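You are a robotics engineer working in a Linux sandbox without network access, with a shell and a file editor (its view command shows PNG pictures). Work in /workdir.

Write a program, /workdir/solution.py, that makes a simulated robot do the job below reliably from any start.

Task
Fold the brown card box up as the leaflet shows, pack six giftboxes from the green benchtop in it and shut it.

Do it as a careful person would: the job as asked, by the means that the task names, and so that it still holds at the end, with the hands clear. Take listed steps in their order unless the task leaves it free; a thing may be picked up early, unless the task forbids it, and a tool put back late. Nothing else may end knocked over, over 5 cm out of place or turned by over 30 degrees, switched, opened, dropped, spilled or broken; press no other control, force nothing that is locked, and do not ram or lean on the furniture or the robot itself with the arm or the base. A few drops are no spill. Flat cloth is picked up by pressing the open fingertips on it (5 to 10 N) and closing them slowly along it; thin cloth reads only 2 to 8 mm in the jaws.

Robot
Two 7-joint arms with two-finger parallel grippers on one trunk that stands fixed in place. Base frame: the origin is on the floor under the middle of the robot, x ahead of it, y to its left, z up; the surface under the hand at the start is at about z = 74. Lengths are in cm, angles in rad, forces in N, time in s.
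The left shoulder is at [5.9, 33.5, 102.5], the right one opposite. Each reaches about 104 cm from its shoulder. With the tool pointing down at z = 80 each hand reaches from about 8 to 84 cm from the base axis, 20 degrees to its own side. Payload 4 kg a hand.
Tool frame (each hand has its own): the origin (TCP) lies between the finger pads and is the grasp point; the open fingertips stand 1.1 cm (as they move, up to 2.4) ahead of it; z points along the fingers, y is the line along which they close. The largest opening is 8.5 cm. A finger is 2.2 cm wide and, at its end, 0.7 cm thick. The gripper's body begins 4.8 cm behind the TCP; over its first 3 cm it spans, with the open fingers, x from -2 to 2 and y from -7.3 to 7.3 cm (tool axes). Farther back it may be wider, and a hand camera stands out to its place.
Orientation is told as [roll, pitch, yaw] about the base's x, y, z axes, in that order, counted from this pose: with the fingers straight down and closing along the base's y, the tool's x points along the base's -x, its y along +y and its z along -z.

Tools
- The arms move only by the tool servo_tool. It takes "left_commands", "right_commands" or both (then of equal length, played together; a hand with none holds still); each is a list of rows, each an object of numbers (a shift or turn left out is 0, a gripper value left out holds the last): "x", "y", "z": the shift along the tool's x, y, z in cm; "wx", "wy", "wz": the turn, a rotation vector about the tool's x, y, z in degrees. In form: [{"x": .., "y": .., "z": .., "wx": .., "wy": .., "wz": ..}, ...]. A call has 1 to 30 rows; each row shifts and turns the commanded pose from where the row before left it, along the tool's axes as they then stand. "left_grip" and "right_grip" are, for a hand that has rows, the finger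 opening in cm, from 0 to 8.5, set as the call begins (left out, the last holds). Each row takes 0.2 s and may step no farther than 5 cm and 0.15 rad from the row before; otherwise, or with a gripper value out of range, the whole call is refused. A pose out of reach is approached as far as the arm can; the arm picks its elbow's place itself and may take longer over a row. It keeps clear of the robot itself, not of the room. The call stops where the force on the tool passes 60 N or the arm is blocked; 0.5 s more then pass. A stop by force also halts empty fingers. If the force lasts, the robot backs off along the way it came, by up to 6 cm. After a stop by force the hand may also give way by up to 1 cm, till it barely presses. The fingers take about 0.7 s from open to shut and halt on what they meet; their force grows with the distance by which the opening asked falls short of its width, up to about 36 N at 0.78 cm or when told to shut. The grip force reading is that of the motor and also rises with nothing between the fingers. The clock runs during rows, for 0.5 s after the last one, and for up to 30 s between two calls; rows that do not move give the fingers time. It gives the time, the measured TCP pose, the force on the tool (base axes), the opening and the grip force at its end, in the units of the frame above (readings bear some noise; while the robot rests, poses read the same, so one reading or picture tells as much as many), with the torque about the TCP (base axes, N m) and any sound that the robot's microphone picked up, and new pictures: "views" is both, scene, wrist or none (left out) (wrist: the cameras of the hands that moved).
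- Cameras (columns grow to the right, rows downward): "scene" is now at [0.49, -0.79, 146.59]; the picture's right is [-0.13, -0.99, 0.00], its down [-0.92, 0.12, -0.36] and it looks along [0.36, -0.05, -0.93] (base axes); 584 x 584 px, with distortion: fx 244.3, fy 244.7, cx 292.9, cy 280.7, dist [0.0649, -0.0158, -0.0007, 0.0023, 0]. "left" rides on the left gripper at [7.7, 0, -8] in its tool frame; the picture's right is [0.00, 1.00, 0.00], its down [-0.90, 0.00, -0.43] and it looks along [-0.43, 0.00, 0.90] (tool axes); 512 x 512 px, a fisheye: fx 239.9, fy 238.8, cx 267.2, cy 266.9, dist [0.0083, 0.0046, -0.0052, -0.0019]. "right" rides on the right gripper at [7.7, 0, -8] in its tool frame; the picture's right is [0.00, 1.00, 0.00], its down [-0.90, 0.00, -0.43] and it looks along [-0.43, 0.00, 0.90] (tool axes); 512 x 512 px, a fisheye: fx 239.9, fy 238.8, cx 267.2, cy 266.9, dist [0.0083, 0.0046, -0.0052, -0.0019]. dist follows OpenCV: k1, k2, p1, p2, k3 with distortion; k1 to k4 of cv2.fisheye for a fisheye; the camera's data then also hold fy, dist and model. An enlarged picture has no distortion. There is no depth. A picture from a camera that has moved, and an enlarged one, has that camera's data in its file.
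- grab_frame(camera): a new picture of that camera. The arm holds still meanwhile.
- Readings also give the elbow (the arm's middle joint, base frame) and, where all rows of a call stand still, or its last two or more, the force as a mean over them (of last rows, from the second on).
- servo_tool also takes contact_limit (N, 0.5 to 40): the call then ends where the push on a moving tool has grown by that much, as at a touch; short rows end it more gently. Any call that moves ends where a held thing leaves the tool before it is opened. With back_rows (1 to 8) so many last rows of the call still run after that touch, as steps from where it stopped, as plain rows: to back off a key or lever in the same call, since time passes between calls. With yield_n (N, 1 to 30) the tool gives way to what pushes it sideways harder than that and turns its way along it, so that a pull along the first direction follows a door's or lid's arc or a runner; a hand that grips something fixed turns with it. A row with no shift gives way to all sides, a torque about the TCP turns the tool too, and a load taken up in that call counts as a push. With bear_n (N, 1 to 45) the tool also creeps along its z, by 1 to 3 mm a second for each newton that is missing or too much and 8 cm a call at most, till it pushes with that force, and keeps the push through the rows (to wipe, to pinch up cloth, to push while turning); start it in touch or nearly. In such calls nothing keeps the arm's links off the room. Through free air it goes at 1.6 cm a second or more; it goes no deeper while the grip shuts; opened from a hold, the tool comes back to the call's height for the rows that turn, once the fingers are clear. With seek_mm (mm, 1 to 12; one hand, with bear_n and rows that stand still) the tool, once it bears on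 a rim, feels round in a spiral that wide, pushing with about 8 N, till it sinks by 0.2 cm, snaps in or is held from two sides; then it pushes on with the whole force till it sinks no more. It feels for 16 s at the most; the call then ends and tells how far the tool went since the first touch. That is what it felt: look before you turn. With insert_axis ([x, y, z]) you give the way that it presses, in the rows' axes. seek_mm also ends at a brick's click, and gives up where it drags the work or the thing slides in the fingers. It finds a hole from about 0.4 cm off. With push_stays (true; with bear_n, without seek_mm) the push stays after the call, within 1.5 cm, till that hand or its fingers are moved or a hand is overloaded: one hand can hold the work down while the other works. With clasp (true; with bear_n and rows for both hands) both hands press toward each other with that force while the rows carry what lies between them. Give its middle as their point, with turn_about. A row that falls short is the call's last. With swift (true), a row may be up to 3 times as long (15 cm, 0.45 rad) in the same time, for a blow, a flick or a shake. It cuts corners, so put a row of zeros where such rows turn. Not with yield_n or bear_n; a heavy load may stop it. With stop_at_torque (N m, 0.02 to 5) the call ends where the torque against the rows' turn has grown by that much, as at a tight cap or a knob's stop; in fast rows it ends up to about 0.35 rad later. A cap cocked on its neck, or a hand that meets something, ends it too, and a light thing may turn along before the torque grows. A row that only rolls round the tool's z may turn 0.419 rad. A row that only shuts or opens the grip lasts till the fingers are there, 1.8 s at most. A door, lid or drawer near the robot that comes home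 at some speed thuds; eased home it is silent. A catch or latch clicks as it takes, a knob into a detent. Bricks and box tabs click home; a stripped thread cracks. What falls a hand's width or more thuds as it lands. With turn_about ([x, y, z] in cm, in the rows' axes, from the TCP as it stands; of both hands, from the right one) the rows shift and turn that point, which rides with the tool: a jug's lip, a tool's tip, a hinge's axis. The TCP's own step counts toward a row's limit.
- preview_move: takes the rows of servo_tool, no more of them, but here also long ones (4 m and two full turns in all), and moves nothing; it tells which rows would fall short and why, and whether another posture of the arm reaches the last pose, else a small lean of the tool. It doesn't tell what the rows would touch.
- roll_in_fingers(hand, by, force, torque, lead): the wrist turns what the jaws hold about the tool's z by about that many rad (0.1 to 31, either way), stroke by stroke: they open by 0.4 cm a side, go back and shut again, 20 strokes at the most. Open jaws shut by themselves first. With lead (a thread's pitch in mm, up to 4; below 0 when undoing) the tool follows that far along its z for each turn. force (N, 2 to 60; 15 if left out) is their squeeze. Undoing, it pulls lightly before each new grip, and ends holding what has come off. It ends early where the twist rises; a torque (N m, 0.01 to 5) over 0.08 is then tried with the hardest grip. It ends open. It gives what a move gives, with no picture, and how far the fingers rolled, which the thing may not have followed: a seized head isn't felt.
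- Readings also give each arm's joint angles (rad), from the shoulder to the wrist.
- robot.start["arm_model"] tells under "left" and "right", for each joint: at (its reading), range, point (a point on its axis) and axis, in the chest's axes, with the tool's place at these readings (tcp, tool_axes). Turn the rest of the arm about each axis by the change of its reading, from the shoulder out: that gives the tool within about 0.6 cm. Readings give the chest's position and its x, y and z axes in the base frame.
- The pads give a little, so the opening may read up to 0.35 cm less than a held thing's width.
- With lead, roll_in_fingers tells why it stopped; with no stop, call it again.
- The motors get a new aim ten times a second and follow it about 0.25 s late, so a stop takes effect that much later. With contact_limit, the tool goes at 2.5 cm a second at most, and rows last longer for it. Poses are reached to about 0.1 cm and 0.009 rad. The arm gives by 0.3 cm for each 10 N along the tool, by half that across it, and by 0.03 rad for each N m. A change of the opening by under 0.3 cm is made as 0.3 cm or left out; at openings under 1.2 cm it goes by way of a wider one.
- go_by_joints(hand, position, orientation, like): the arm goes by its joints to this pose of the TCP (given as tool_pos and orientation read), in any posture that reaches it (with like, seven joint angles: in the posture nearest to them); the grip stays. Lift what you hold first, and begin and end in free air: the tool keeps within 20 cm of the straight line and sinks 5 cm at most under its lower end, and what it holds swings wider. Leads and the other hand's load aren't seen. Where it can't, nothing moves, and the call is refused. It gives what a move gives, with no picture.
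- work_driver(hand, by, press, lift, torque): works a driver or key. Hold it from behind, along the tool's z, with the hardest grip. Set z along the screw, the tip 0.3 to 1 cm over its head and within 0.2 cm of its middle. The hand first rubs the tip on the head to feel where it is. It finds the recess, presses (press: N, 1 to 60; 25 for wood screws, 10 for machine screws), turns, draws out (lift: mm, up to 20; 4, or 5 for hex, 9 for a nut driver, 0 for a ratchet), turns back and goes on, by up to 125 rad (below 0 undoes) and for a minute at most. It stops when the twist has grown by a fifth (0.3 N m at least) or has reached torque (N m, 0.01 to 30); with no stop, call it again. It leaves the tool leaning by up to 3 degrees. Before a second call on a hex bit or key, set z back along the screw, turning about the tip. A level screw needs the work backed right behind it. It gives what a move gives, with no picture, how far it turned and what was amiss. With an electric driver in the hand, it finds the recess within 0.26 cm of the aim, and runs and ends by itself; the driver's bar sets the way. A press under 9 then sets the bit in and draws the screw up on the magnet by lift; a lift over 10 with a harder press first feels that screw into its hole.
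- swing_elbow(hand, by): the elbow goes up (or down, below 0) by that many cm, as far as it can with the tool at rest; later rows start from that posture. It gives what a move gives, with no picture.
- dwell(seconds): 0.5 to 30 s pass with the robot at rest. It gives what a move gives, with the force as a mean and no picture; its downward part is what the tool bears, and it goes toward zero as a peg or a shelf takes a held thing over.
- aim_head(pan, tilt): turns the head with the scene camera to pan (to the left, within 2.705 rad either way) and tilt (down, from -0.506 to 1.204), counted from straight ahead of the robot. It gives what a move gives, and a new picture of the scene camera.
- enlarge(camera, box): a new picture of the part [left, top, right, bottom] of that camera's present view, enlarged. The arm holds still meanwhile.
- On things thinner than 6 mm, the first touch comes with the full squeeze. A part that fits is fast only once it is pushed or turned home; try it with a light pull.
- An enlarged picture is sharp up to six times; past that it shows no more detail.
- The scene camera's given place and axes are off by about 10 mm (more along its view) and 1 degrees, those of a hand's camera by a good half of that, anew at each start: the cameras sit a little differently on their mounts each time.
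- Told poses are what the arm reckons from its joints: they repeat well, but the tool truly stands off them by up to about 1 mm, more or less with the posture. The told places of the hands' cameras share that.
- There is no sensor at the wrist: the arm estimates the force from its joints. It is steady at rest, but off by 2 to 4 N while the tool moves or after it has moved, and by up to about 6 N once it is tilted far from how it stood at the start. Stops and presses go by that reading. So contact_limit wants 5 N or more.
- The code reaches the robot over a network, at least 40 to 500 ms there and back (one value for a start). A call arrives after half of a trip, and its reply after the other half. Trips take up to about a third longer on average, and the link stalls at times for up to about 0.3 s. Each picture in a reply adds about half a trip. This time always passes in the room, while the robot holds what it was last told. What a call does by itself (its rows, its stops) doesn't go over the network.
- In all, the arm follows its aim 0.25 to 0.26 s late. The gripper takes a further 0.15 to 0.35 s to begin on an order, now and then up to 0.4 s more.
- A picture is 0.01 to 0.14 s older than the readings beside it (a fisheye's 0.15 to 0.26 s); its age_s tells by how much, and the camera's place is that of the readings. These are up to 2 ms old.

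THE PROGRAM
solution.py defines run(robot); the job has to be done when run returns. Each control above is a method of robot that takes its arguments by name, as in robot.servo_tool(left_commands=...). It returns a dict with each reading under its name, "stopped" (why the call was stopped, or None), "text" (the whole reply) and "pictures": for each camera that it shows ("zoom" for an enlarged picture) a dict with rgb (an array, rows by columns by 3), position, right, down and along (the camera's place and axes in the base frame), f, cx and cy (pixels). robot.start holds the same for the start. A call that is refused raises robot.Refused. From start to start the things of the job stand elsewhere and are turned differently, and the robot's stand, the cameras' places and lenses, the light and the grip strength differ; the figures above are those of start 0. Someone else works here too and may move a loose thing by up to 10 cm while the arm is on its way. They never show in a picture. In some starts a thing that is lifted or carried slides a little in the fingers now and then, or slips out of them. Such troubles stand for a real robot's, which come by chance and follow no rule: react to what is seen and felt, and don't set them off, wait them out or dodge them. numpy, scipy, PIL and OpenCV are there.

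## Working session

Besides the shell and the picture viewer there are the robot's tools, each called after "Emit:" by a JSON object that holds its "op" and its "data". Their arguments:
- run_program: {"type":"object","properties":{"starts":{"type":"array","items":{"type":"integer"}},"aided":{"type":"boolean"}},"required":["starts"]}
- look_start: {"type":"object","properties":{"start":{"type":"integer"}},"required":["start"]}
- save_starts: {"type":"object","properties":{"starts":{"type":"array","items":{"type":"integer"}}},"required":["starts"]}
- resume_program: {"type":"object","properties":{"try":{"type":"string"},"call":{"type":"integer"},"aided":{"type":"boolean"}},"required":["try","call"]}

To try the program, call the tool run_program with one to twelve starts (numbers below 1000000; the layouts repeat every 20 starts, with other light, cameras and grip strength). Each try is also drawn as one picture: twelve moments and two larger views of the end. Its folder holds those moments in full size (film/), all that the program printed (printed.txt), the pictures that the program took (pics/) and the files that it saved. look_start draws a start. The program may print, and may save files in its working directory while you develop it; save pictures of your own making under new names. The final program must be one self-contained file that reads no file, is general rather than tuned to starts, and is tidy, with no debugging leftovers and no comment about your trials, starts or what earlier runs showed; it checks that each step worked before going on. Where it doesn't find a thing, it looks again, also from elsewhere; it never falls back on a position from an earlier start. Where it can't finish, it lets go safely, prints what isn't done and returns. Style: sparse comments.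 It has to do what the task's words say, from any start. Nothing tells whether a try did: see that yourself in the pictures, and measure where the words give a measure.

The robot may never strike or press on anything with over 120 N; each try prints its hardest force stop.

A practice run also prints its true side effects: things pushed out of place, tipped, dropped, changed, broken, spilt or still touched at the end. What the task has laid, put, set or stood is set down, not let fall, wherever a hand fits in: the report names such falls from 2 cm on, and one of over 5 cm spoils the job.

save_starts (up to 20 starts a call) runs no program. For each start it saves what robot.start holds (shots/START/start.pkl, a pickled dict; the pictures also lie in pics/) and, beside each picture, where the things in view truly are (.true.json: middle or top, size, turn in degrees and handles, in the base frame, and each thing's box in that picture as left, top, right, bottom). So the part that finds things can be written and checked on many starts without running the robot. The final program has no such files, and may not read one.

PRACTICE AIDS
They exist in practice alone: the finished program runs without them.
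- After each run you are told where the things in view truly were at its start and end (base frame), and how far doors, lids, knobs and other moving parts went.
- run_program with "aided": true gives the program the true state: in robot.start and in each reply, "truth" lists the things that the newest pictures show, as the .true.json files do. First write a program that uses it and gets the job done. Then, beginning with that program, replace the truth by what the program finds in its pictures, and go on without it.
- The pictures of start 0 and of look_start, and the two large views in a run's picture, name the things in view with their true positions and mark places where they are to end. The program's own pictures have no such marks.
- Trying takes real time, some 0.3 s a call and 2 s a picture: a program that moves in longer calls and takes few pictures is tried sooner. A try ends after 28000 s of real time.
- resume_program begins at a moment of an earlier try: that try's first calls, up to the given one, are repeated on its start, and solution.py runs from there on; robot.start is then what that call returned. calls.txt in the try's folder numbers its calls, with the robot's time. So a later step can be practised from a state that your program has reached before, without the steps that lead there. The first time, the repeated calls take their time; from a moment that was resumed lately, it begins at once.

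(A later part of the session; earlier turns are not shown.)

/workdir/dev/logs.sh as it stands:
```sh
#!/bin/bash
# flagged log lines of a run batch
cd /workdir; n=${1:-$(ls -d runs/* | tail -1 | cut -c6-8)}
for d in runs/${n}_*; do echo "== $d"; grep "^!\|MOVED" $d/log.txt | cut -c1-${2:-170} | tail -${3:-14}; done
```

Emit:
{"op": "run_program", "data": {"starts": [108,110,111,112,113,114,115,116,117,118,119], "aided": true}}

```text
start 108: the program ran to its end; ended at 810 s after 415 calls; force stops 0; side effects: none; picture: runs/073_start108/film.png
truly, at the start (base frame, cm): brown card box middle [49.4, -4.4, 74.1], turned -84.0 degrees; giftbox middle [42.0, 14.5, 74.8], turned -91.0 degrees; brown card box inside top [49.6, -4.4, 74.3], turned -84.0 degrees; giftbox middle [49.2, 20.8, 74.8], turned -125.0 degrees; giftbox middle [42.9, -25.6, 74.8], turned -115.0 degrees; giftbox middle [56.2, -23.8, 74.8], turned -62.0 degrees; giftbox middle [35.7, -24.0, 74.8], turned -82.0 degrees; giftbox middle [56.6, 23.5, 74.8], turned -111.0 degrees; brown card box right side middle [50.7, -16.4, 74.1], turned to 0.0 degrees (shut 90.0, open 0.0); brown card box right front ear middle [41.5, -17.4, 74.1], turned to 0.0 degrees (shut 90.0, open 0.0); green earring card middle [46.8, -43.4, 77.5], turned -90.0 degrees; yellow earring card middle [52.6, -43.4, 77.5], turned -90.0 degrees; brown card box right back ear middle [59.7, -15.4, 74.1], turned to 0.0 degrees (shut 90.0, open 0.0); brown card box left side middle [48.1, 7.7, 74.1], turned to 0.0 degrees (shut 90.0, open 0.0); brown card box left back ear middle [57.1, 8.6, 74.1], turned to 0.0 degrees (shut 90.0, open 0.0); yellow earring card middle [58.4, -43.4, 77.5], turned -90.0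 degrees
truly, at the end (base frame, cm): brown card box inside top [45.0, -5.3, 74.3], turned -85.0 degrees; brown card box right lid wing middle [46.1, -14.8, 76.3], turned to 94.3 degrees (shut 90.0, open 0.0); brown card box right side middle [45.6, -15.4, 76.1], turned to 90.1 degrees (shut 90.0, open 0.0); brown card box left lid wing middle [44.5, 4.3, 76.3], turned to 94.3 degrees (shut 90.0, open 0.0); brown card box left side middle [43.9, 4.8, 76.1], turned to 89.8 degrees (shut 90.0, open 0.0); brown card box lid middle [45.5, -5.2, 77.8], turned to 95.3 degrees (shut 90.0, open 0.0); brown card box back wall middle [52.0, -4.7, 76.1], turned to 87.0 degrees (shut 90.0, open 0.0); brown card box wall top middle [38.0, -5.9, 78.1], turned to 89.6 degrees (shut 90.0, open 0.0); brown card box lid flap middle [38.8, -5.8, 76.0], turned to 84.1 degrees (shut 90.0, open 0.0); brown card box inner wall middle [38.3, -5.9, 76.1], turned to 89.4 degrees (shut 90.0, open 0.0); brown card box front wall middle [37.6, -5.9, 76.1], turned to 89.2 degrees (shut 90.0, open 0.0); yellow earring card middle [52.6, -43.4, 77.5], turned -90.0 degrees; green earring card middle [46.8, -43.4, 77.5], turned -90.0 degrees; yellow earring card middle [58.4, -43.4, 77.5], turned -90.0 degrees; green earring card middle [52.6, -50.0, 77.5], turned -90.0 degrees; red earring card middle [46.8, -50.0, 77.5], turned -90.0 degrees
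truly, parts that move: brown card box right side turns from 90 (shut) to 0 (open) degrees: 0 at the start, 0 to 149.8 on the way, 90.1 at the end; brown card box right front ear turns from 90 (shut) to 0 (open) degrees: 0 at the start, -42.3 to 153.8 on the way, 89.5 at the end; brown card box right back ear turns from 90 (shut) to 0 (open) degrees: 0 at the start, -42.2 to 151.2 on the way, 89.3 at the end; brown card box left side turns from 90 (shut) to 0 (open) degrees: 0 at the start, 0 to 146.9 on the way, 89.8 at the end; brown card box left back ear turns from 90 (shut) to 0 (open) degrees: 0 at the start, -29.9 to 152.3 on the way, 89.3 at the end; brown card box left lid wing turns from 90 (shut) to 0 (open) degrees: 0 at the start, 0 to 159 on the way, 94.3 at the end; brown card box right lid wing turns from 90 (shut) to 0 (open) degrees: 0 at the start, 0 to 159 on the way, 94.3 at the end; brown card box back wall turns from 90 (shut) to 0 (open) degrees: -0 at the start, -0.6 to 90.6 on the way, 87 at the end

start 110: the program ran to its end; ended at 800 s after 382 calls; force stops 0; side effects: none; picture: runs/073_start110/film.png
truly, at the start (base frame, cm): brown card box middle [35.6, -7.8, 74.1], turned -80.0 degrees; giftbox middle [55.7, 16.6, 74.8], turned -110.0 degrees; brown card box inside top [35.8, -7.8, 74.3], turned -80.0 degrees; giftbox middle [36.1, 17.5, 74.8], turned -108.0 degrees; giftbox middle [46.0, -29.6, 74.8], turned -122.0 degrees; giftbox middle [24.4, 9.0, 74.8], turned -95.0 degrees; giftbox middle [37.5, -28.8, 74.8], turned -106.0 degrees; giftbox middle [29.2, -29.6, 74.8], turned -102.0 degrees; brown card box left back ear middle [42.3, 5.7, 74.1], turned to 0.0 degrees (shut 90.0, open 0.0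); brown card box left lid wing middle [51.3, 6.4, 74.1], turned to 0.0 degrees (shut 90.0, open 0.0); brown card box left side middle [33.4, 4.1, 74.1], turned to 0.0 degrees (shut 90.0, open 0.0); brown card box back wall middle [44.6, -6.2, 74.1], turned to -0.0 degrees (shut 90.0, open 0.0); brown card box lid middle [53.1, -4.6, 74.1], turned to 0.0 degrees (shut 90.0, open 0.0); brown card box right back ear middle [46.7, -18.0, 74.1], turned to 0.0 degrees (shut 90.0, open 0.0); brown card box right side middle [37.8, -19.7, 74.1], turned to 0.0 degrees (shut 90.0, open 0.0); brown card box lid flap middle [61.1, -3.1, 74.1], turned to 0.0 degrees (shut 90.0, open 0.0)
truly, at the end (base frame, cm): brown card box middle [35.0, -8.1, 74.1], turned -80.0 degrees; brown card box inside top [35.2, -8.0, 74.3], turned -80.0 degrees; brown card box right lid wing middle [37.2, -17.4, 76.5], turned to 94.8 degrees (shut 90.0, open 0.0); brown card box right side middle [36.8, -18.1, 76.1], turned to 90.1 degrees (shut 90.0, open 0.0); brown card box left lid wing middle [33.8, 1.4, 76.5], turned to 95.6 degrees (shut 90.0, open 0.0); brown card box left side middle [33.2, 1.9, 76.1], turned to 89.8 degrees (shut 90.0, open 0.0); brown card box lid middle [35.7, -7.9, 77.9], turned to 94.0 degrees (shut 90.0, open 0.0); brown card box back wall middle [42.2, -6.8, 76.1], turned to 86.8 degrees (shut 90.0, open 0.0); brown card box wall top middle [28.3, -9.3, 78.0], turned to 93.8 degrees (shut 90.0, open 0.0); brown card box lid flap middle [29.1, -9.1, 76.3], turned to 85.3 degrees (shut 90.0, open 0.0); brown card box inner wall middle [28.7, -9.2, 76.1], turned to 85.2 degrees (shut 90.0, open 0.0); brown card box front wall middle [28.0, -9.3, 76.1], turned to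 89.2 degrees (shut 90.0, open 0.0); yellow earring card middle [42.7, -48.4, 77.5], turned -90.0 degrees; green earring card middle [36.9, -48.4, 77.5], turned -90.0 degrees; yellow earring card middle [48.5, -48.4, 77.5], turned -90.0 degrees; green earring card middle [42.7, -55.0, 77.5], turned -90.0 degrees
truly, parts that move: brown card box left back ear turns from 90 (shut) to 0 (open) degrees: 0 at the start, -46.7 to 153.1 on the way, 89.3 at the end; brown card box left lid wing turns from 90 (shut) to 0 (open) degrees: 0 at the start, 0 to 160.7 on the way, 95.6 at the end; brown card box left side turns from 90 (shut) to 0 (open) degrees: 0 at the start, 0 to 150.9 on the way, 89.8 at the end; brown card box back wall turns from 90 (shut) to 0 (open) degrees: -0 at the start, -0.7 to 90.6 on the way, 86.8 at the end; brown card box lid turns from 90 (shut) to 0 (open) degrees: 0 at the start, -0.7 to 94 on the way, 94 at the end; brown card box right back ear turns from 90 (shut) to 0 (open) degrees: 0 at the start, -52 to 153.3 on the way, 89.3 at the end; brown card box right side turns from 90 (shut) to 0 (open) degrees: 0 at the start, 0 to 152.3 on the way, 90.1 at the end; brown card box lid flap turns from 90 (shut) to 0 (open) degrees: 0 at the start, 0 to 121.9 on the way, 85.3 at the end

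start 111: the program ran to its end; ended at 735 s after 380 calls; force stops 0; side effects: none; picture: runs/073_start111/film.png
truly, at the start (base frame, cm): brown card box middle [49.0, -8.2, 74.1], turned -79.0 degrees; giftbox middle [59.6, 14.0, 74.8], turned -95.0 degrees; brown card box inside top [49.2, -8.2, 74.3], turned -79.0 degrees; giftbox middle [58.4, -27.6, 74.8], turned -72.0 degrees; giftbox middle [49.3, -27.9, 74.8], turned -76.0 degrees; giftbox middle [42.1, -34.5, 74.8], turned -120.0 degrees; giftbox middle [53.1, 15.0, 74.8], turned -95.0 degrees; giftbox middle [44.2, 15.4, 74.8], turned -99.0 degrees; brown card box left back ear middle [55.5, 5.4, 74.1], turned to 0.0 degrees (shut 90.0, open 0.0); brown card box left side middle [46.6, 3.6, 74.1], turned to 0.0 degrees (shut 90.0, open 0.0); green earring card middle [51.8, -53.4, 77.5], turned -90.0 degrees; brown card box left lid wing middle [64.4, 6.2, 74.1], turned to 0.0 degrees (shut 90.0, open 0.0); yellow earring card middle [57.6, -53.4, 77.5], turned -90.0 degrees; yellow earring card middle [63.4, -53.4, 77.5], turned -90.0 degrees; brown card box right side middle [51.4, -20.1, 74.1], turned to 0.0 degrees (shut 90.0, open 0.0); brown card box right front ear middle [42.3, -21.9, 74.1], turned to 0.0 degrees (shut 90.0, open 0.0)
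truly, at the end (base frame, cm): brown card box inside top [44.7, -8.6, 74.3], turned -79.0 degrees; brown card box right lid wing middle [47.0, -17.9, 76.5], turned to 93.9 degrees (shut 90.0, open 0.0); brown card box right side middle [46.6, -18.6, 76.1], turned to 89.4 degrees (shut 90.0, open 0.0); brown card box left lid wing middle [43.1, 0.8, 76.5], turned to 95.0 degrees (shut 90.0, open 0.0); brown card box left side middle [42.5, 1.3, 76.1], turned to 90.5 degrees (shut 90.0, open 0.0); brown card box lid middle [45.3, -8.5, 77.9], turned to 94.1 degrees (shut 90.0, open 0.0); brown card box back wall middle [51.7, -7.2, 76.1], turned to 86.8 degrees (shut 90.0, open 0.0); brown card box wall top middle [37.8, -10.0, 78.1], turned to 89.5 degrees (shut 90.0, open 0.0); brown card box lid flap middle [38.7, -9.8, 76.3], turned to 85.2 degrees (shut 90.0, open 0.0); brown card box inner wall middle [38.2, -9.9, 76.1], turned to 89.4 degrees (shut 90.0, open 0.0); brown card box front wall middle [37.5, -10.1, 76.1], turned to 89.2 degrees (shut 90.0, open 0.0); green earring card middle [51.8, -53.4, 77.5], turned -90.0 degrees; yellow earring card middle [57.6, -53.4, 77.5], turned -90.0 degrees; yellow earring card middle [63.4, -53.4, 77.5], turned -90.0 degrees; red earring card middle [51.8, -60.0, 77.5], turned -90.0 degrees; green earring card middle [57.6, -60.0, 77.5], turned -90.0 degrees
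truly, parts that move: brown card box left back ear turns from 90 (shut) to 0 (open) degrees: 0 at the start, -39.1 to 151.6 on the way, 89.3 at the end; brown card box left side turns from 90 (shut) to 0 (open) degrees: 0 at the start, 0 to 149 on the way, 90.5 at the end; brown card box left lid wing turns from 90 (shut) to 0 (open) degrees: 0 at the start, 0 to 159.9 on the way, 95 at the end; brown card box right side turns from 90 (shut) to 0 (open) degrees: 0 at the start, 0 to 149.6 on the way, 89.4 at the end; brown card box right front ear turns from 90 (shut) to 0 (open) degrees: 0 at the start, -41.7 to 155.5 on the way, 89.5 at the end; brown card box left front ear turns from 90 (shut) to 0 (open) degrees: 0 at the start, -39.2 to 156.1 on the way, 89.5 at the end; brown card box inner wall turns from 90 (shut) to 0 (open) degrees: -0 at the start, -0 to 108.3 on the way, 89.4 at the end; brown card box wall top turns from 90 (shut) to 0 (open) degrees: -0 at the start, -0 to 98 on the way, 89.5 at the end

start 112: the program ran to its end; ended at 749 s after 369 calls; force stops 0; side effects: none; picture: runs/073_start112/film.png
truly, at the start (base frame, cm): brown card box middle [50.3, 2.7, 74.1], turned -105.0 degrees; giftbox middle [45.9, 27.0, 74.8], turned -107.0 degrees; brown card box inside top [50.5, 2.6, 74.3], turned -105.0 degrees; giftbox middle [56.3, -20.9, 74.8], turned -85.0 degrees; giftbox middle [54.2, 21.8, 74.8], turned -96.0 degrees; giftbox middle [47.2, -25.0, 74.8], turned -77.0 degrees; giftbox middle [67.4, 23.8, 74.8], turned -66.0 degrees; giftbox middle [38.9, -20.5, 74.8], turned -58.0 degrees; brown card box left front ear middle [44.6, 16.8, 74.1], turned to 0.0 degrees (shut 90.0, open 0.0); brown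 card box right side middle [47.2, -9.0, 74.1], turned to 0.0 degrees (shut 90.0, open 0.0); brown card box right front ear middle [38.2, -6.5, 74.1], turned to 0.0 degrees (shut 90.0, open 0.0); brown card box left side middle [53.5, 14.4, 74.1], turned to 0.0 degrees (shut 90.0, open 0.0); brown card box wall top middle [39.3, 5.7, 74.1], turned to -0.0 degrees (shut 90.0, open 0.0); brown card box inner wall middle [37.2, 6.3, 74.1], turned to 0.0 degrees (shut 90.0, open 0.0); brown card box front wall middle [41.5, 5.1, 74.1], turned to -0.0 degrees (shut 90.0, open 0.0); brown card box right back ear middle [55.9, -11.4, 74.1], turned to 0.0 degrees (shut 90.0, open 0.0)
truly, at the end (base frame, cm): brown card box middle [45.8, 3.6, 74.1], turned -105.0 degrees; brown card box inside top [45.9, 3.5, 74.3], turned -105.0 degrees; brown card box right lid wing middle [43.9, -5.8, 76.4], turned to 94.4 degrees (shut 90.0, open 0.0); brown card box right side middle [43.2, -6.2, 76.1], turned to 89.9 degrees (shut 90.0, open 0.0); brown card box left lid wing middle [48.7, 12.7, 76.4], turned to 94.0 degrees (shut 90.0, open 0.0); brown card box left side middle [48.3, 13.4, 76.1], turned to 89.8 degrees (shut 90.0, open 0.0); brown card box lid middle [46.5, 3.4, 77.8], turned to 95.1 degrees (shut 90.0, open 0.0); brown card box back wall middle [52.8, 1.7, 76.1], turned to 86.9 degrees (shut 90.0, open 0.0); brown card box wall top middle [39.1, 5.3, 78.1], turned to 90.3 degrees (shut 90.0, open 0.0); brown card box lid flap middle [40.0, 5.1, 76.1], turned to 84.3 degrees (shut 90.0, open 0.0); brown card box inner wall middle [39.5, 5.2, 76.1], turned to 88.7 degrees (shut 90.0, open 0.0); brown card box front wall middle [38.8, 5.4, 76.1], turned to 89.2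 degrees (shut 90.0, open 0.0); green earring card middle [51.8, -43.4, 77.5], turned -90.0 degrees; yellow earring card middle [57.6, -43.4, 77.5], turned -90.0 degrees; yellow earring card middle [63.4, -43.4, 77.5], turned -90.0 degrees; red earring card middle [51.8, -50.0, 77.5], turned -90.0 degrees
truly, parts that move: brown card box left front ear turns from 90 (shut) to 0 (open) degrees: 0 at the start, -34.5 to 152.7 on the way, 89.5 at the end; brown card box right side turns from 90 (shut) to 0 (open) degrees: 0 at the start, 0 to 148.7 on the way, 89.9 at the end; brown card box right front ear turns from 90 (shut) to 0 (open) degrees: 0 at the start, -37.9 to 154 on the way, 89.5 at the end; brown card box left side turns from 90 (shut) to 0 (open) degrees: 0 at the start, 0 to 147.9 on the way, 89.8 at the end; brown card box wall top turns from 90 (shut) to 0 (open) degrees: -0 at the start, -0 to 98.3 on the way, 90.3 at the end; brown card box inner wall turns from 90 (shut) to 0 (open) degrees: 0 at the start, 0 to 109.4 on the way, 88.7 at the end; brown card box front wall turns from 90 (shut) to 0 (open) degrees: -0 at the start, -0 to 90.7 on the way, 89.2 at the end; brown card box right back ear turns from 90 (shut) to 0 (open) degrees: 0 at the start, -37.8 to 152.1 on the way, 89.3 at the end

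start 113: the program ran to its end; ended at 755 s after 369 calls; force stops 0; side effects: none; picture: runs/073_start113/film.png
truly, at the start (base frame, cm): brown card box middle [37.5, 0.0, 74.1], turned -84.0 degrees; giftbox middle [57.5, -19.9, 74.8], turned -57.0 degrees; brown card box inside top [37.6, 0.0, 74.3], turned -84.0 degrees; giftbox middle [38.2, -20.3, 74.8], turned -106.0 degrees; giftbox middle [38.2, 26.0, 74.8], turned -91.0 degrees; giftbox middle [28.1, -23.2, 74.8], turned -69.0 degrees; giftbox middle [47.7, 24.6, 74.8], turned -79.0 degrees; giftbox middle [30.2, 24.2, 74.8], turned -126.0 degrees; brown card box right back ear middle [47.8, -11.0, 74.1], turned to 0.0 degrees (shut 90.0, open 0.0); brown card box right lid wing middle [56.6, -9.1, 74.1], turned to 0.0 degrees (shut 90.0, open 0.0); brown card box right side middle [38.8, -12.1, 74.1], turned to 0.0 degrees (shut 90.0, open 0.0); brown card box back wall middle [46.5, 1.0, 74.1], turned to -0.0 degrees (shut 90.0, open 0.0); brown card box lid middle [55.1, 2.0, 74.1], turned to 0.0 degrees (shut 90.0, open 0.0); yellow earring card middle [48.4, -43.4, 77.5], turned -90.0 degrees; brown card box right front ear middle [29.6, -13.1, 74.1], turned to 0.0 degrees (shut 90.0, open 0.0); yellow earring card middle [42.6, -43.4, 77.5], turned -90.0 degrees
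truly, at the end (base frame, cm): brown card box inside top [37.3, -0.1, 74.3], turned -83.0 degrees; brown card box right lid wing middle [38.7, -9.5, 76.3], turned to 94.3 degrees (shut 90.0, open 0.0); brown card box right side middle [38.3, -10.2, 76.1], turned to 90.0 degrees (shut 90.0, open 0.0); brown card box left lid wing middle [36.5, 9.5, 76.3], turned to 94.1 degrees (shut 90.0, open 0.0); brown card box left side middle [35.9, 10.0, 76.1], turned to 89.8 degrees (shut 90.0, open 0.0); brown card box lid middle [37.8, 0.0, 77.8], turned to 95.6 degrees (shut 90.0, open 0.0); brown card box back wall middle [44.3, 0.8, 76.1], turned to 87.0 degrees (shut 90.0, open 0.0); brown card box wall top middle [30.3, -0.9, 78.0], turned to 93.4 degrees (shut 90.0, open 0.0); brown card box lid flap middle [31.1, -0.8, 75.9], turned to 83.8 degrees (shut 90.0, open 0.0); brown card box inner wall middle [30.7, -0.8, 76.1], turned to 85.6 degrees (shut 90.0, open 0.0); brown card box front wall middle [30.0, -0.9, 76.1], turned to 89.2 degrees (shut 90.0, open 0.0); yellow earring card middle [42.6, -43.4, 77.5], turned -90.0 degrees; yellow earring card middle [48.4, -43.4, 77.5], turned -90.0 degrees; green earring card middle [36.8, -43.4, 77.5], turned -90.0 degrees; leaflet middle [77.7, -1.5, 87.3], turned -91.0 degrees; green earring card middle [42.6, -50.0, 77.5], turned -90.0 degrees
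truly, parts that move: brown card box right back ear turns from 90 (shut) to 0 (open) degrees: 0 at the start, -41.8 to 151.1 on the way, 89.3 at the end; brown card box right lid wing turns from 90 (shut) to 0 (open) degrees: 0 at the start, 0 to 159.1 on the way, 94.3 at the end; brown card box right side turns from 90 (shut) to 0 (open) degrees: 0 at the start, 0 to 149.6 on the way, 90 at the end; brown card box back wall turns from 90 (shut) to 0 (open) degrees: -0 at the start, -0.5 to 90.6 on the way, 87 at the end; brown card box lid turns from 90 (shut) to 0 (open) degrees: 0 at the start, -0.7 to 95.6 on the way, 95.6 at the end; brown card box right front ear turns from 90 (shut) to 0 (open) degrees: 0 at the start, -41.8 to 154 on the way, 89.5 at the end; brown card box left back ear turns from 90 (shut) to 0 (open) degrees: 0 at the start, -55.4 to 152.7 on the way, 89.3 at the end; brown card box left lid wing turns from 90 (shut) to 0 (open) degrees: 0 at the start, 0 to 158.7 on the way, 94.1 at the end

start 114: the program ran to its end; ended at 805 s after 370 calls; force stops 0; side effects: none; picture: runs/073_start114/film.png
truly, at the start (base frame, cm): brown card box middle [53.5, 8.0, 74.1], turned -99.0 degrees; giftbox middle [42.2, -9.6, 74.8], turned -98.0 degrees; brown card box inside top [53.7, 8.0, 74.3], turned -99.0 degrees; giftbox middle [46.6, 27.7, 74.8], turned -105.0 degrees; giftbox middle [64.0, -12.3, 74.8], turned -109.0 degrees; giftbox middle [60.9, 26.4, 74.8], turned -105.0 degrees; giftbox middle [54.0, -13.1, 74.8], turned -101.0 degrees; giftbox middle [41.9, 35.6, 74.8], turned -126.0 degrees; brown card box right front ear middle [42.5, -2.5, 74.1], turned to 0.0 degrees (shut 90.0, open 0.0); brown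 card box right side middle [51.6, -3.9, 74.1], turned to 0.0 degrees (shut 90.0, open 0.0); brown card box right back ear middle [60.6, -5.3, 74.1], turned to 0.0 degrees (shut 90.0, open 0.0); brown card box left front ear middle [46.2, 21.4, 74.1], turned to 0.0 degrees (shut 90.0, open 0.0); brown card box left side middle [55.4, 20.0, 74.1], turned to 0.0 degrees (shut 90.0, open 0.0); brown card box front wall middle [44.5, 9.4, 74.1], turned to -0.0 degrees (shut 90.0, open 0.0); green earring card middle [51.8, -33.4, 77.5], turned -90.0 degrees; brown card box wall top middle [42.2, 9.8, 74.1], turned to -0.0 degrees (shut 90.0, open 0.0)
truly, at the end (base frame, cm): brown card box middle [45.8, 9.4, 74.1], turned -98.0 degrees; brown card box inside top [46.0, 9.4, 74.3], turned -98.0 degrees; brown card box left lid wing middle [47.7, 18.9, 76.6], turned to 93.2 degrees (shut 90.0, open 0.0); brown card box left side middle [47.3, 19.5, 76.1], turned to 89.6 degrees (shut 90.0, open 0.0); brown card box right lid wing middle [44.9, -0.1, 76.6], turned to 95.2 degrees (shut 90.0, open 0.0); brown card box right side middle [44.4, -0.6, 76.1], turned to 89.8 degrees (shut 90.0, open 0.0); brown card box lid middle [46.5, 9.3, 78.0], turned to 93.6 degrees (shut 90.0, open 0.0); brown card box back wall middle [53.0, 8.4, 76.1], turned to 86.8 degrees (shut 90.0, open 0.0); brown card box wall top middle [39.0, 10.4, 78.0], turned to 93.7 degrees (shut 90.0, open 0.0); brown card box lid flap middle [39.9, 10.3, 76.4], turned to 85.6 degrees (shut 90.0, open 0.0); brown card box inner wall middle [39.4, 10.4, 76.1], turned to 85.3 degrees (shut 90.0, open 0.0); brown card box front wall middle [38.7, 10.5, 76.1], turned to 89.2 degrees (shut 90.0, open 0.0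); green earring card middle [51.8, -33.4, 77.5], turned -90.0 degrees; yellow earring card middle [57.6, -33.4, 77.5], turned -90.0 degrees; yellow earring card middle [63.4, -33.4, 77.5], turned -90.0 degrees; red earring card middle [51.9, -40.0, 77.5], turned -90.0 degrees
truly, parts that move: brown card box right front ear turns from 90 (shut) to 0 (open) degrees: 0 at the start, -29.4 to 153 on the way, 89.5 at the end; brown card box right side turns from 90 (shut) to 0 (open) degrees: 0 at the start, 0 to 146.7 on the way, 89.8 at the end; brown card box right back ear turns from 90 (shut) to 0 (open) degrees: 0 at the start, -29.3 to 151.3 on the way, 89.3 at the end; brown card box left front ear turns from 90 (shut) to 0 (open) degrees: 0 at the start, -27.9 to 152.4 on the way, 89.5 at the end; brown card box left side turns from 90 (shut) to 0 (open) degrees: 0 at the start, 0 to 146.2 on the way, 89.6 at the end; brown card box front wall turns from 90 (shut) to 0 (open) degrees: -0 at the start, -0 to 90.7 on the way, 89.2 at the end; brown card box wall top turns from 90 (shut) to 0 (open) degrees: -0 at the start, -0 to 98.4 on the way, 93.7 at the end; brown card box left back ear turns from 90 (shut) to 0 (open) degrees: 0 at the start, -27.9 to 152.9 on the way, 89.2 at the end

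start 115: the program ran to its end; ended at 742 s after 370 calls; force stops 0; side effects: none; picture: runs/073_start115/film.png
truly, at the start (base frame, cm): brown card box middle [51.0, 4.5, 74.1], turned -110.0 degrees; giftbox middle [45.8, -15.8, 74.8], turned -88.0 degrees; brown card box inside top [51.1, 4.5, 74.3], turned -110.0 degrees; giftbox middle [68.4, 20.9, 74.8], turned -93.0 degrees; giftbox middle [41.1, 27.9, 74.8], turned -83.0 degrees; giftbox middle [54.7, -20.5, 74.8], turned -79.0 degrees; giftbox middle [61.9, -18.5, 74.8], turned -101.0 degrees; giftbox middle [48.7, 27.0, 74.8], turned -81.0 degrees; brown card box left front ear middle [46.4, 19.1, 74.1], turned to 0.0 degrees (shut 90.0, open 0.0); brown card box left side middle [55.1, 15.9, 74.1], turned to 0.0 degrees (shut 90.0, open 0.0); brown card box right side middle [46.9, -6.9, 74.1], turned to 0.0 degrees (shut 90.0, open 0.0); brown card box left back ear middle [63.6, 12.8, 74.1], turned to 0.0 degrees (shut 90.0, open 0.0); brown card box right front ear middle [38.2, -3.7, 74.1], turned to 0.0 degrees (shut 90.0, open 0.0); brown card box right back ear middle [55.4, -9.9, 74.1], turned to 0.0 degrees (shut 90.0, open 0.0); brown card box front wall middle [42.4, 7.6, 74.1], turned to -0.0 degrees (shut 90.0, open 0.0); brown card box wall top middle [40.2, 8.4, 74.1], turned to -0.0 degrees (shut 90.0, open 0.0)
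truly, at the end (base frame, cm): brown card box inside top [47.9, 4.8, 74.3], turned -110.0 degrees; brown card box right lid wing middle [45.0, -4.3, 76.4], turned to 93.8 degrees (shut 90.0, open 0.0); brown card box right side middle [44.3, -4.7, 76.1], turned to 89.9 degrees (shut 90.0, open 0.0); brown card box left lid wing middle [51.5, 13.7, 76.4], turned to 94.5 degrees (shut 90.0, open 0.0); brown card box left side middle [51.2, 14.4, 76.1], turned to 89.6 degrees (shut 90.0, open 0.0); brown card box lid middle [48.4, 4.6, 77.9], turned to 94.7 degrees (shut 90.0, open 0.0); brown card box back wall middle [54.6, 2.4, 76.1], turned to 86.9 degrees (shut 90.0, open 0.0); brown card box wall top middle [41.3, 7.2, 78.1], turned to 89.5 degrees (shut 90.0, open 0.0); brown card box lid flap middle [42.1, 6.9, 76.2], turned to 84.7 degrees (shut 90.0, open 0.0); brown card box inner wall middle [41.7, 7.1, 76.1], turned to 89.5 degrees (shut 90.0, open 0.0); brown card box front wall middle [41.0, 7.3, 76.1], turned to 89.2 degrees (shut 90.0, open 0.0); green earring card middle [51.8, -38.4, 77.5], turned -90.0 degrees; yellow earring card middle [57.6, -38.4, 77.5], turned -90.0 degrees; yellow earring card middle [63.4, -38.4, 77.5], turned -90.0 degrees; red earring card middle [51.8, -45.0, 77.5], turned -90.0 degrees; green earring card middle [57.6, -45.0, 77.5], turned -90.0 degrees
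truly, parts that move: brown card box left front ear turns from 90 (shut) to 0 (open) degrees: 0 at the start, -30.4 to 152.6 on the way, 89.5 at the end; brown card box left side turns from 90 (shut) to 0 (open) degrees: 0 at the start, 0 to 147 on the way, 89.6 at the end; brown card box right side turns from 90 (shut) to 0 (open) degrees: 0 at the start, 0 to 147.3 on the way, 89.9 at the end; brown card box left back ear turns from 90 (shut) to 0 (open) degrees: 0 at the start, -30.4 to 152.3 on the way, 89.3 at the end; brown card box right front ear turns from 90 (shut) to 0 (open) degrees: 0 at the start, -31.8 to 155.6 on the way, 89.5 at the end; brown card box right back ear turns from 90 (shut) to 0 (open) degrees: 0 at the start, -31.7 to 153 on the way, 89.3 at the end; brown card box front wall turns from 90 (shut) to 0 (open) degrees: -0 at the start, -0 to 90.7 on the way, 89.2 at the end; brown card box wall top turns from 90 (shut) to 0 (open) degrees: -0 at the start, -0 to 98.3 on the way, 89.5 at the end

start 116: the program ran to its end; ended at 746 s after 373 calls; force stops 0; side effects: none; picture: runs/073_start116/film.png
truly, at the start (base frame, cm): brown card box middle [38.1, 6.0, 74.1], turned -100.0 degrees; giftbox middle [28.3, -11.8, 74.8], turned -94.0 degrees; brown card box inside top [38.3, 6.0, 74.3], turned -100.0 degrees; giftbox middle [46.2, -16.3, 74.8], turned -72.0 degrees; giftbox middle [26.5, 32.0, 74.8], turned -82.0 degrees; giftbox middle [34.7, 29.2, 74.8], turned -80.0 degrees; giftbox middle [37.0, -14.2, 74.8], turned -82.0 degrees; giftbox middle [40.4, 35.8, 74.8], turned -106.0 degrees; brown card box right back ear middle [44.8, -7.5, 74.1], turned to 0.0 degrees (shut 90.0, open 0.0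); door lever middle [81.4, 61.2, 102.1], turned to -0.0 degrees (shut 0.0, open 40.0); brown card box right lid wing middle [53.7, -8.3, 74.1], turned to 0.0 degrees (shut 90.0, open 0.0); brown card box right side middle [35.9, -5.9, 74.1], turned to 0.0 degrees (shut 90.0, open 0.0); brown card box back wall middle [47.1, 4.3, 74.1], turned to -0.0 degrees (shut 90.0, open 0.0); brown card box lid middle [55.5, 2.8, 74.1], turned to 0.0 degrees (shut 90.0, open 0.0); brown card box right front ear middle [26.8, -4.2, 74.1], turned to 0.0 degrees (shut 90.0, open 0.0); yellow earring card middle [42.6, -33.4, 77.5], turned -90.0 degrees
truly, at the end (base frame, cm): brown card box middle [37.3, 6.0, 74.1], turned -99.0 degrees; brown card box inside top [37.5, 6.0, 74.3], turned -99.0 degrees; brown card box left lid wing middle [39.4, 15.4, 76.3], turned to 95.2 degrees (shut 90.0, open 0.0); brown card box left side middle [39.0, 16.1, 76.1], turned to 89.9 degrees (shut 90.0, open 0.0); brown card box right lid wing middle [36.3, -3.5, 76.3], turned to 94.7 degrees (shut 90.0, open 0.0); brown card box right side middle [35.7, -4.0, 76.1], turned to 90.1 degrees (shut 90.0, open 0.0); brown card box lid middle [38.0, 5.9, 77.8], turned to 95.4 degrees (shut 90.0, open 0.0); brown card box back wall middle [44.5, 4.9, 76.1], turned to 87.0 degrees (shut 90.0, open 0.0); brown card box wall top middle [30.6, 7.2, 78.0], turned to 94.3 degrees (shut 90.0, open 0.0); brown card box lid flap middle [31.4, 7.0, 76.0], turned to 84.0 degrees (shut 90.0, open 0.0); brown card box inner wall middle [31.0, 7.1, 76.1], turned to 84.7 degrees (shut 90.0, open 0.0); brown card box front wall middle [30.3, 7.2, 76.1], turned to 89.3 degrees (shut 90.0, open 0.0); green earring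 card middle [36.8, -33.4, 77.5], turned -90.0 degrees; yellow earring card middle [42.6, -33.4, 77.5], turned -90.0 degrees; yellow earring card middle [48.4, -33.4, 77.5], turned -90.0 degrees; red earring card middle [36.9, -40.0, 77.5], turned -90.0 degrees
truly, parts that move: brown card box right back ear turns from 90 (shut) to 0 (open) degrees: 0 at the start, -49.2 to 154.1 on the way, 89.3 at the end; door lever turns from 0 (shut) to 40 (open) degrees: -0 at the start, -0 to -0 on the way, -0 at the end; brown card box right lid wing turns from 90 (shut) to 0 (open) degrees: 0 at the start, 0 to 159.8 on the way, 94.7 at the end; brown card box right side turns from 90 (shut) to 0 (open) degrees: 0 at the start, 0 to 151.6 on the way, 90.1 at the end; brown card box back wall turns from 90 (shut) to 0 (open) degrees: -0 at the start, -0.5 to 90.6 on the way, 87 at the end; brown card box lid turns from 90 (shut) to 0 (open) degrees: 0 at the start, -0.6 to 95.4 on the way, 95.4 at the end; brown card box right front ear turns from 90 (shut) to 0 (open) degrees: 0 at the start, -49.3 to 154.8 on the way, 89.5 at the end; brown card box left side turns from 90 (shut) to 0 (open) degrees: 0 at the start, 0 to 150.2 on the way, 89.9 at the end

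start 117: the program ran to its end; ended at 747 s after 372 calls; force stops 0; side effects: none; picture: runs/073_start117/film.png
truly, at the start (base frame, cm): brown card box middle [38.5, 0.0, 74.1], turned -100.0 degrees; giftbox middle [25.5, -17.4, 74.8], turned -93.0 degrees; brown card box inside top [38.7, 0.0, 74.3], turned -100.0 degrees; giftbox middle [33.0, 20.2, 74.8], turned -71.0 degrees; giftbox middle [36.3, -23.7, 74.8], turned -76.0 degrees; giftbox middle [53.0, -20.1, 74.8], turned -112.0 degrees; giftbox middle [58.6, 15.6, 74.8], turned -103.0 degrees; giftbox middle [24.3, 18.4, 74.8], turned -115.0 degrees; brown card box left back ear middle [49.5, 10.4, 74.1], turned to 0.0 degrees (shut 90.0, open 0.0); brown card box left lid wing middle [58.1, 7.9, 74.1], turned to 0.0 degrees (shut 90.0, open 0.0); brown card box right lid wing middle [54.3, -14.0, 74.1], turned to 0.0 degrees (shut 90.0, open 0.0); brown card box left side middle [40.6, 12.0, 74.1], turned to 0.0 degrees (shut 90.0, open 0.0); brown card box right back ear middle [45.3, -13.4, 74.1], turned to 0.0 degrees (shut 90.0, open 0.0); yellow earring card middle [48.5, -43.4, 77.5], turned -90.0 degrees; brown card box right side middle [36.4, -11.9, 74.1], turned to 0.0 degrees (shut 90.0, open 0.0); yellow earring card middle [42.7, -43.4, 77.5], turned -90.0 degrees
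truly, at the end (base frame, cm): brown card box inside top [38.0, 0.0, 74.3], turned -98.0 degrees; brown card box left lid wing middle [39.6, 9.4, 76.4], turned to 94.3 degrees (shut 90.0, open 0.0); brown card box left side middle [39.2, 10.0, 76.1], turned to 90.2 degrees (shut 90.0, open 0.0); brown card box right lid wing middle [37.0, -9.6, 76.4], turned to 94.1 degrees (shut 90.0, open 0.0); brown card box right side middle [36.4, -10.1, 76.1], turned to 89.7 degrees (shut 90.0, open 0.0); brown card box lid middle [38.5, -0.1, 77.8], turned to 94.8 degrees (shut 90.0, open 0.0); brown card box back wall middle [45.0, -1.0, 76.1], turned to 86.9 degrees (shut 90.0, open 0.0); brown card box wall top middle [31.0, 0.9, 78.0], turned to 94.9 degrees (shut 90.0, open 0.0); brown card box lid flap middle [31.8, 0.8, 76.1], turned to 84.6 degrees (shut 90.0, open 0.0); brown card box inner wall middle [31.4, 0.9, 76.1], turned to 84.1 degrees (shut 90.0, open 0.0); brown card box front wall middle [30.7, 1.0, 76.1], turned to 89.3 degrees (shut 90.0, open 0.0); green earring card middle [36.9, -43.4, 77.5], turned -90.0 degrees; yellow earring card middle [42.7, -43.4, 77.5], turned -90.0 degrees; yellow earring card middle [48.5, -43.4, 77.5], turned -90.0 degrees; red earring card middle [36.9, -50.0, 77.5], turned -90.0 degrees; green earring card middle [42.7, -50.0, 77.5], turned -90.0 degrees
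truly, parts that move: brown card box left back ear turns from 90 (shut) to 0 (open) degrees: 0 at the start, -50.6 to 150.4 on the way, 89.3 at the end; brown card box left lid wing turns from 90 (shut) to 0 (open) degrees: 0 at the start, 0 to 158.9 on the way, 94.3 at the end; brown card box right lid wing turns from 90 (shut) to 0 (open) degrees: 0 at the start, 0 to 158.4 on the way, 94.1 at the end; brown card box left side turns from 90 (shut) to 0 (open) degrees: 0 at the start, 0 to 151.9 on the way, 90.2 at the end; brown card box right back ear turns from 90 (shut) to 0 (open) degrees: 0 at the start, -49.4 to 154.6 on the way, 89.3 at the end; brown card box right side turns from 90 (shut) to 0 (open) degrees: 0 at the start, 0 to 151.6 on the way, 89.7 at the end; brown card box back wall turns from 90 (shut) to 0 (open) degrees: -0 at the start, -0.6 to 90.6 on the way, 86.9 at the end; brown card box lid turns from 90 (shut) to 0 (open) degrees: 0 at the start, -0.6 to 94.8 on the way, 94.8 at the end

start 118: the program ran to its end; ended at 775 s after 394 calls; force stops 0; side effects: none; picture: runs/073_start118/film.png
truly, at the start (base frame, cm): brown card box middle [47.1, -13.1, 74.1], turned -63.0 degrees; giftbox middle [44.7, 10.0, 74.8], turned -57.0 degrees; brown card box inside top [47.2, -13.1, 74.3], turned -63.0 degrees; giftbox middle [68.7, -21.1, 74.8], turned -71.0 degrees; giftbox middle [53.4, 14.2, 74.8], turned -87.0 degrees; giftbox middle [35.4, 4.9, 74.8], turned -74.0 degrees; giftbox middle [44.7, -34.4, 74.8], turned -89.0 degrees; giftbox middle [33.9, -34.0, 74.8], turned -116.0 degrees; brown card box left lid wing middle [58.0, 4.9, 74.1], turned to 0.0 degrees (shut 90.0, open 0.0); brown card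 box left back ear middle [49.6, 1.7, 74.1], turned to 0.0 degrees (shut 90.0, open 0.0); brown card box left side middle [41.6, -2.3, 74.1], turned to 0.0 degrees (shut 90.0, open 0.0); brown card box lid middle [62.9, -5.1, 74.1], turned to 0.0 degrees (shut 90.0, open 0.0); brown card box back wall middle [55.2, -9.0, 74.1], turned to -0.0 degrees (shut 90.0, open 0.0); brown card box lid flap middle [70.1, -1.4, 74.1], turned to 0.0 degrees (shut 90.0, open 0.0); brown card box right front ear middle [44.3, -28.1, 74.1], turned to 0.0 degrees (shut 90.0, open 0.0); brown card box right side middle [52.5, -23.9, 74.1], turned to 0.0 degrees (shut 90.0, open 0.0)
truly, at the end (base frame, cm): brown card box inside top [46.2, -12.8, 74.3], turned -64.0 degrees; brown card box left lid wing middle [42.3, -4.0, 76.3], turned to 94.5 degrees (shut 90.0, open 0.0); brown card box left side middle [41.6, -3.7, 76.1], turned to 89.9 degrees (shut 90.0, open 0.0); brown card box right lid wing middle [50.7, -21.2, 76.3], turned to 94.5 degrees (shut 90.0, open 0.0); brown card box right side middle [50.5, -22.0, 76.1], turned to 90.2 degrees (shut 90.0, open 0.0); brown card box lid middle [46.7, -12.5, 77.7], turned to 95.8 degrees (shut 90.0, open 0.0); brown card box back wall middle [52.6, -9.7, 76.1], turned to 87.0 degrees (shut 90.0, open 0.0); brown card box wall top middle [39.9, -15.9, 78.1], turned to 90.5 degrees (shut 90.0, open 0.0); brown card box lid flap middle [40.6, -15.5, 75.9], turned to 83.6 degrees (shut 90.0, open 0.0); brown card box inner wall middle [40.2, -15.7, 76.1], turned to 88.4 degrees (shut 90.0, open 0.0); brown card box front wall middle [39.6, -16.0, 76.1], turned to 89.2 degrees (shut 90.0, open 0.0); yellow earring card middle [58.5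, -53.4, 77.5], turned -90.0 degrees; yellow earring card middle [52.7, -53.4, 77.5], turned -90.0 degrees; green earring card middle [46.9, -53.4, 77.5], turned -90.0 degrees; leaflet middle [87.6, -10.0, 87.3], turned -89.0 degrees; red earring card middle [58.5, -60.0, 77.5], turned -90.0 degrees
truly, parts that move: brown card box left lid wing turns from 90 (shut) to 0 (open) degrees: 0 at the start, 0 to 159.6 on the way, 94.5 at the end; brown card box left back ear turns from 90 (shut) to 0 (open) degrees: 0 at the start, -41.4 to 154.9 on the way, 89.3 at the end; brown card box left side turns from 90 (shut) to 0 (open) degrees: 0 at the start, 0 to 149.6 on the way, 89.9 at the end; brown card box lid turns from 90 (shut) to 0 (open) degrees: 0 at the start, -0.7 to 95.8 on the way, 95.8 at the end; brown card box back wall turns from 90 (shut) to 0 (open) degrees: -0 at the start, -0.6 to 90.6 on the way, 87 at the end; brown card box lid flap turns from 90 (shut) to 0 (open) degrees: 0 at the start, 0 to 122.3 on the way, 83.6 at the end; brown card box right front ear turns from 90 (shut) to 0 (open) degrees: 0 at the start, -37.2 to 152.3 on the way, 89.5 at the end; brown card box right side turns from 90 (shut) to 0 (open) degrees: 0 at the start, 0 to 148.5 on the way, 90.2 at the end

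start 119: the program ran to its end; ended at 775 s after 373 calls; force stops 0; side effects: none; picture: runs/073_start119/film.png
truly, at the start (base frame, cm): brown card box middle [35.1, -9.0, 74.1], turned -103.0 degrees; giftbox middle [24.9, 11.6, 74.8], turned -61.0 degrees; brown card box inside top [35.2, -9.1, 74.3], turned -103.0 degrees; giftbox middle [40.9, -28.8, 74.8], turned -102.0 degrees; giftbox middle [33.0, 11.1, 74.8], turned -58.0 degrees; giftbox middle [34.2, -36.1, 74.8], turned -103.0 degrees; giftbox middle [43.6, 10.9, 74.8], turned -55.0 degrees; giftbox middle [26.5, -27.2, 74.8], turned -48.0 degrees; yellow earring card middle [48.5, -53.4, 77.5], turned -90.0 degrees; yellow earring card middle [42.7, -53.4, 77.5], turned -90.0 degrees; red earring card middle [48.5, -60.0, 77.5], turned -90.0 degrees; green earring card middle [42.7, -60.0, 77.5], turned -90.0 degrees; green earring card middle [36.9, -53.4, 77.5], turned -90.0 degrees; brown card box right lid wing middle [50.2, -23.9, 74.1], turned to 0.0 degrees (shut 90.0, open 0.0); card holder middle [43.0, -60.0, 74.8], turned -90.0 degrees; duct tape middle [79.0, -47.0, 76.4], turned 110.0 degrees
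truly, at the end (base frame, cm): brown card box inside top [34.5, -9.2, 74.3], turned -104.0 degrees; brown card box right lid wing middle [32.5, -18.5, 76.4], turned to 94.5 degrees (shut 90.0, open 0.0); brown card box right side middle [31.8, -19.0, 76.1], turned to 90.2 degrees (shut 90.0, open 0.0); brown card box left lid wing middle [37.1, 0.0, 76.4], turned to 95.1 degrees (shut 90.0, open 0.0); brown card box left side middle [36.8, 0.7, 76.1], turned to 89.8 degrees (shut 90.0, open 0.0); brown card box lid middle [35.0, -9.3, 77.8], turned to 94.8 degrees (shut 90.0, open 0.0); brown card box back wall middle [41.4, -10.9, 76.1], turned to 86.9 degrees (shut 90.0, open 0.0); brown card box wall top middle [27.7, -7.4, 78.0], turned to 92.6 degrees (shut 90.0, open 0.0); brown card box lid flap middle [28.5, -7.6, 76.1], turned to 84.5 degrees (shut 90.0, open 0.0); brown card box inner wall middle [28.0, -7.5, 76.1], turned to 86.4 degrees (shut 90.0, open 0.0); brown card box front wall middle [27.3, -7.4, 76.1], turned to 89.2 degrees (shut 90.0, open 0.0); green earring card middle [36.9, -53.4, 77.5], turned -90.0 degrees; yellow earring card middle [42.7, -53.4, 77.5], turned -90.0 degrees; yellow earring card middle [48.5, -53.4, 77.5], turned -90.0 degrees; red earring card middle [36.9, -60.0, 77.5], turned -90.0 degrees; green earring card middle [42.7, -60.0, 77.5], turned -90.0 degrees
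truly, parts that move: brown card box right lid wing turns from 90 (shut) to 0 (open) degrees: 0 at the start, 0 to 158.8 on the way, 94.5 at the end; brown card box right back ear turns from 90 (shut) to 0 (open) degrees: 0 at the start, -27.9 to 154.3 on the way, 89.3 at the end; brown card box right side turns from 90 (shut) to 0 (open) degrees: 0 at the start, 0 to 146.3 on the way, 90.2 at the end; brown card box left back ear turns from 90 (shut) to 0 (open) degrees: 0 at the start, -38 to 150.4 on the way, 89.3 at the end; brown card box left side turns from 90 (shut) to 0 (open) degrees: 0 at the start, 0 to 148.7 on the way, 89.8 at the end; brown card box back wall turns from 90 (shut) to 0 (open) degrees: -0 at the start, -0.6 to 90.6 on the way, 86.9 at the end; brown card box right front ear turns from 90 (shut) to 0 (open) degrees: 0 at the start, -27.9 to 152.9 on the way, 89.5 at the end; brown card box lid turns from 90 (shut) to 0 (open) degrees: 0 at the start, -0.7 to 95 on the way, 94.8 at the end
```

```bash
cd /workdir; dev/logs.sh "" 160 12; grep -h "lid flap=" runs/073_*/log.txt | grep -o "lid flap=[0-9()]*" | tr '\n' ' '
```

```text
== runs/073_start108
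![126] glance sh0.98 err(0.3 -0.0)+0.3   
!DONE 415 calls 1184s S:90/90 EF:90/90 EB:89/89 F:89/90/89 B:87/95/84 W:94/94
== runs/073_start110
![106] look sh0.99 err(0.0 -0.2)+0.4 right front ear=102(90) right back ear=90(89) | S:83/86 EF:90/90 EB:89/89 
!RETREAT ['pack:1175', 'pack_one:1122'] missed the giftbox
!DONE 382 calls 1127s S:90/90 EF:90/90 EB:89/89 F:89/94/85 B:87/94/85 W:96/95
== runs/073_start111
!RETREAT ['pack:1175', 'pack_one:1122'] missed the giftbox
!DONE 380 calls 1051s S:90/89 EF:90/90 EB:89/89 F:89/90/89 B:87/94/85 W:95/94
== runs/073_start112
![104] look sh0.99 err(0.1 -0.1)-0.4 right front ear=102(90) right back ear=88(89) | S:81/83 EF:88/90 EB:87/89 
!DONE 369 calls 1094s S:90/90 EF:90/90 EB:89/89 F:89/90/89 B:87/95/84 W:94/94
== runs/073_start113
![290] gifts seen 6 known 6 true 6 1.8@(3 4 -1)
!DONE 369 calls 1141s S:90/90 EF:90/90 EB:89/89 F:89/93/86 B:87/96/84 W:94/94
== runs/073_start114
![104] look sh0.99 err(-0.0 -0.0)+0.5 right front ear=98(89) right back ear=86(88) | S:79/81 EF:89/89 EB:89/88 
!DONE 370 calls 1109s S:90/90 EF:90/90 EB:89/89 F:89/94/85 B:87/94/86 W:93/95
== runs/073_start115
!DONE 370 calls 1087s S:90/90 EF:90/90 EB:89/89 F:89/90/90 B:87/95/85 W:94/94
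== runs/073_start116
!DONE 373 calls 1093s S:90/90 EF:90/90 EB:89/89 F:89/94/85 B:87/95/84 W:95/95
== runs/073_start117
!DONE 372 calls 1072s S:90/90 EF:90/90 EB:89/89 F:89/95/84 B:87/95/85 W:94/94
== runs/073_start118
!DONE 394 calls 1155s S:90/90 EF:90/90 EB:89/89 F:89/90/88 B:87/96/84 W:94/94
== runs/073_start119
!DONE 373 calls 1070s S:90/90 EF:90/90 EB:89/89 F:89/93/86 B:87/95/84 W:95/94
lid flap=66(67) lid flap=66(66) lid flap=69(68) lid flap=67(67) lid flap=65(66) lid flap=68(69) lid flap=68(69) lid flap=65(66) lid flap=67(68) lid flap=66(66) lid flap=65(66) 
```

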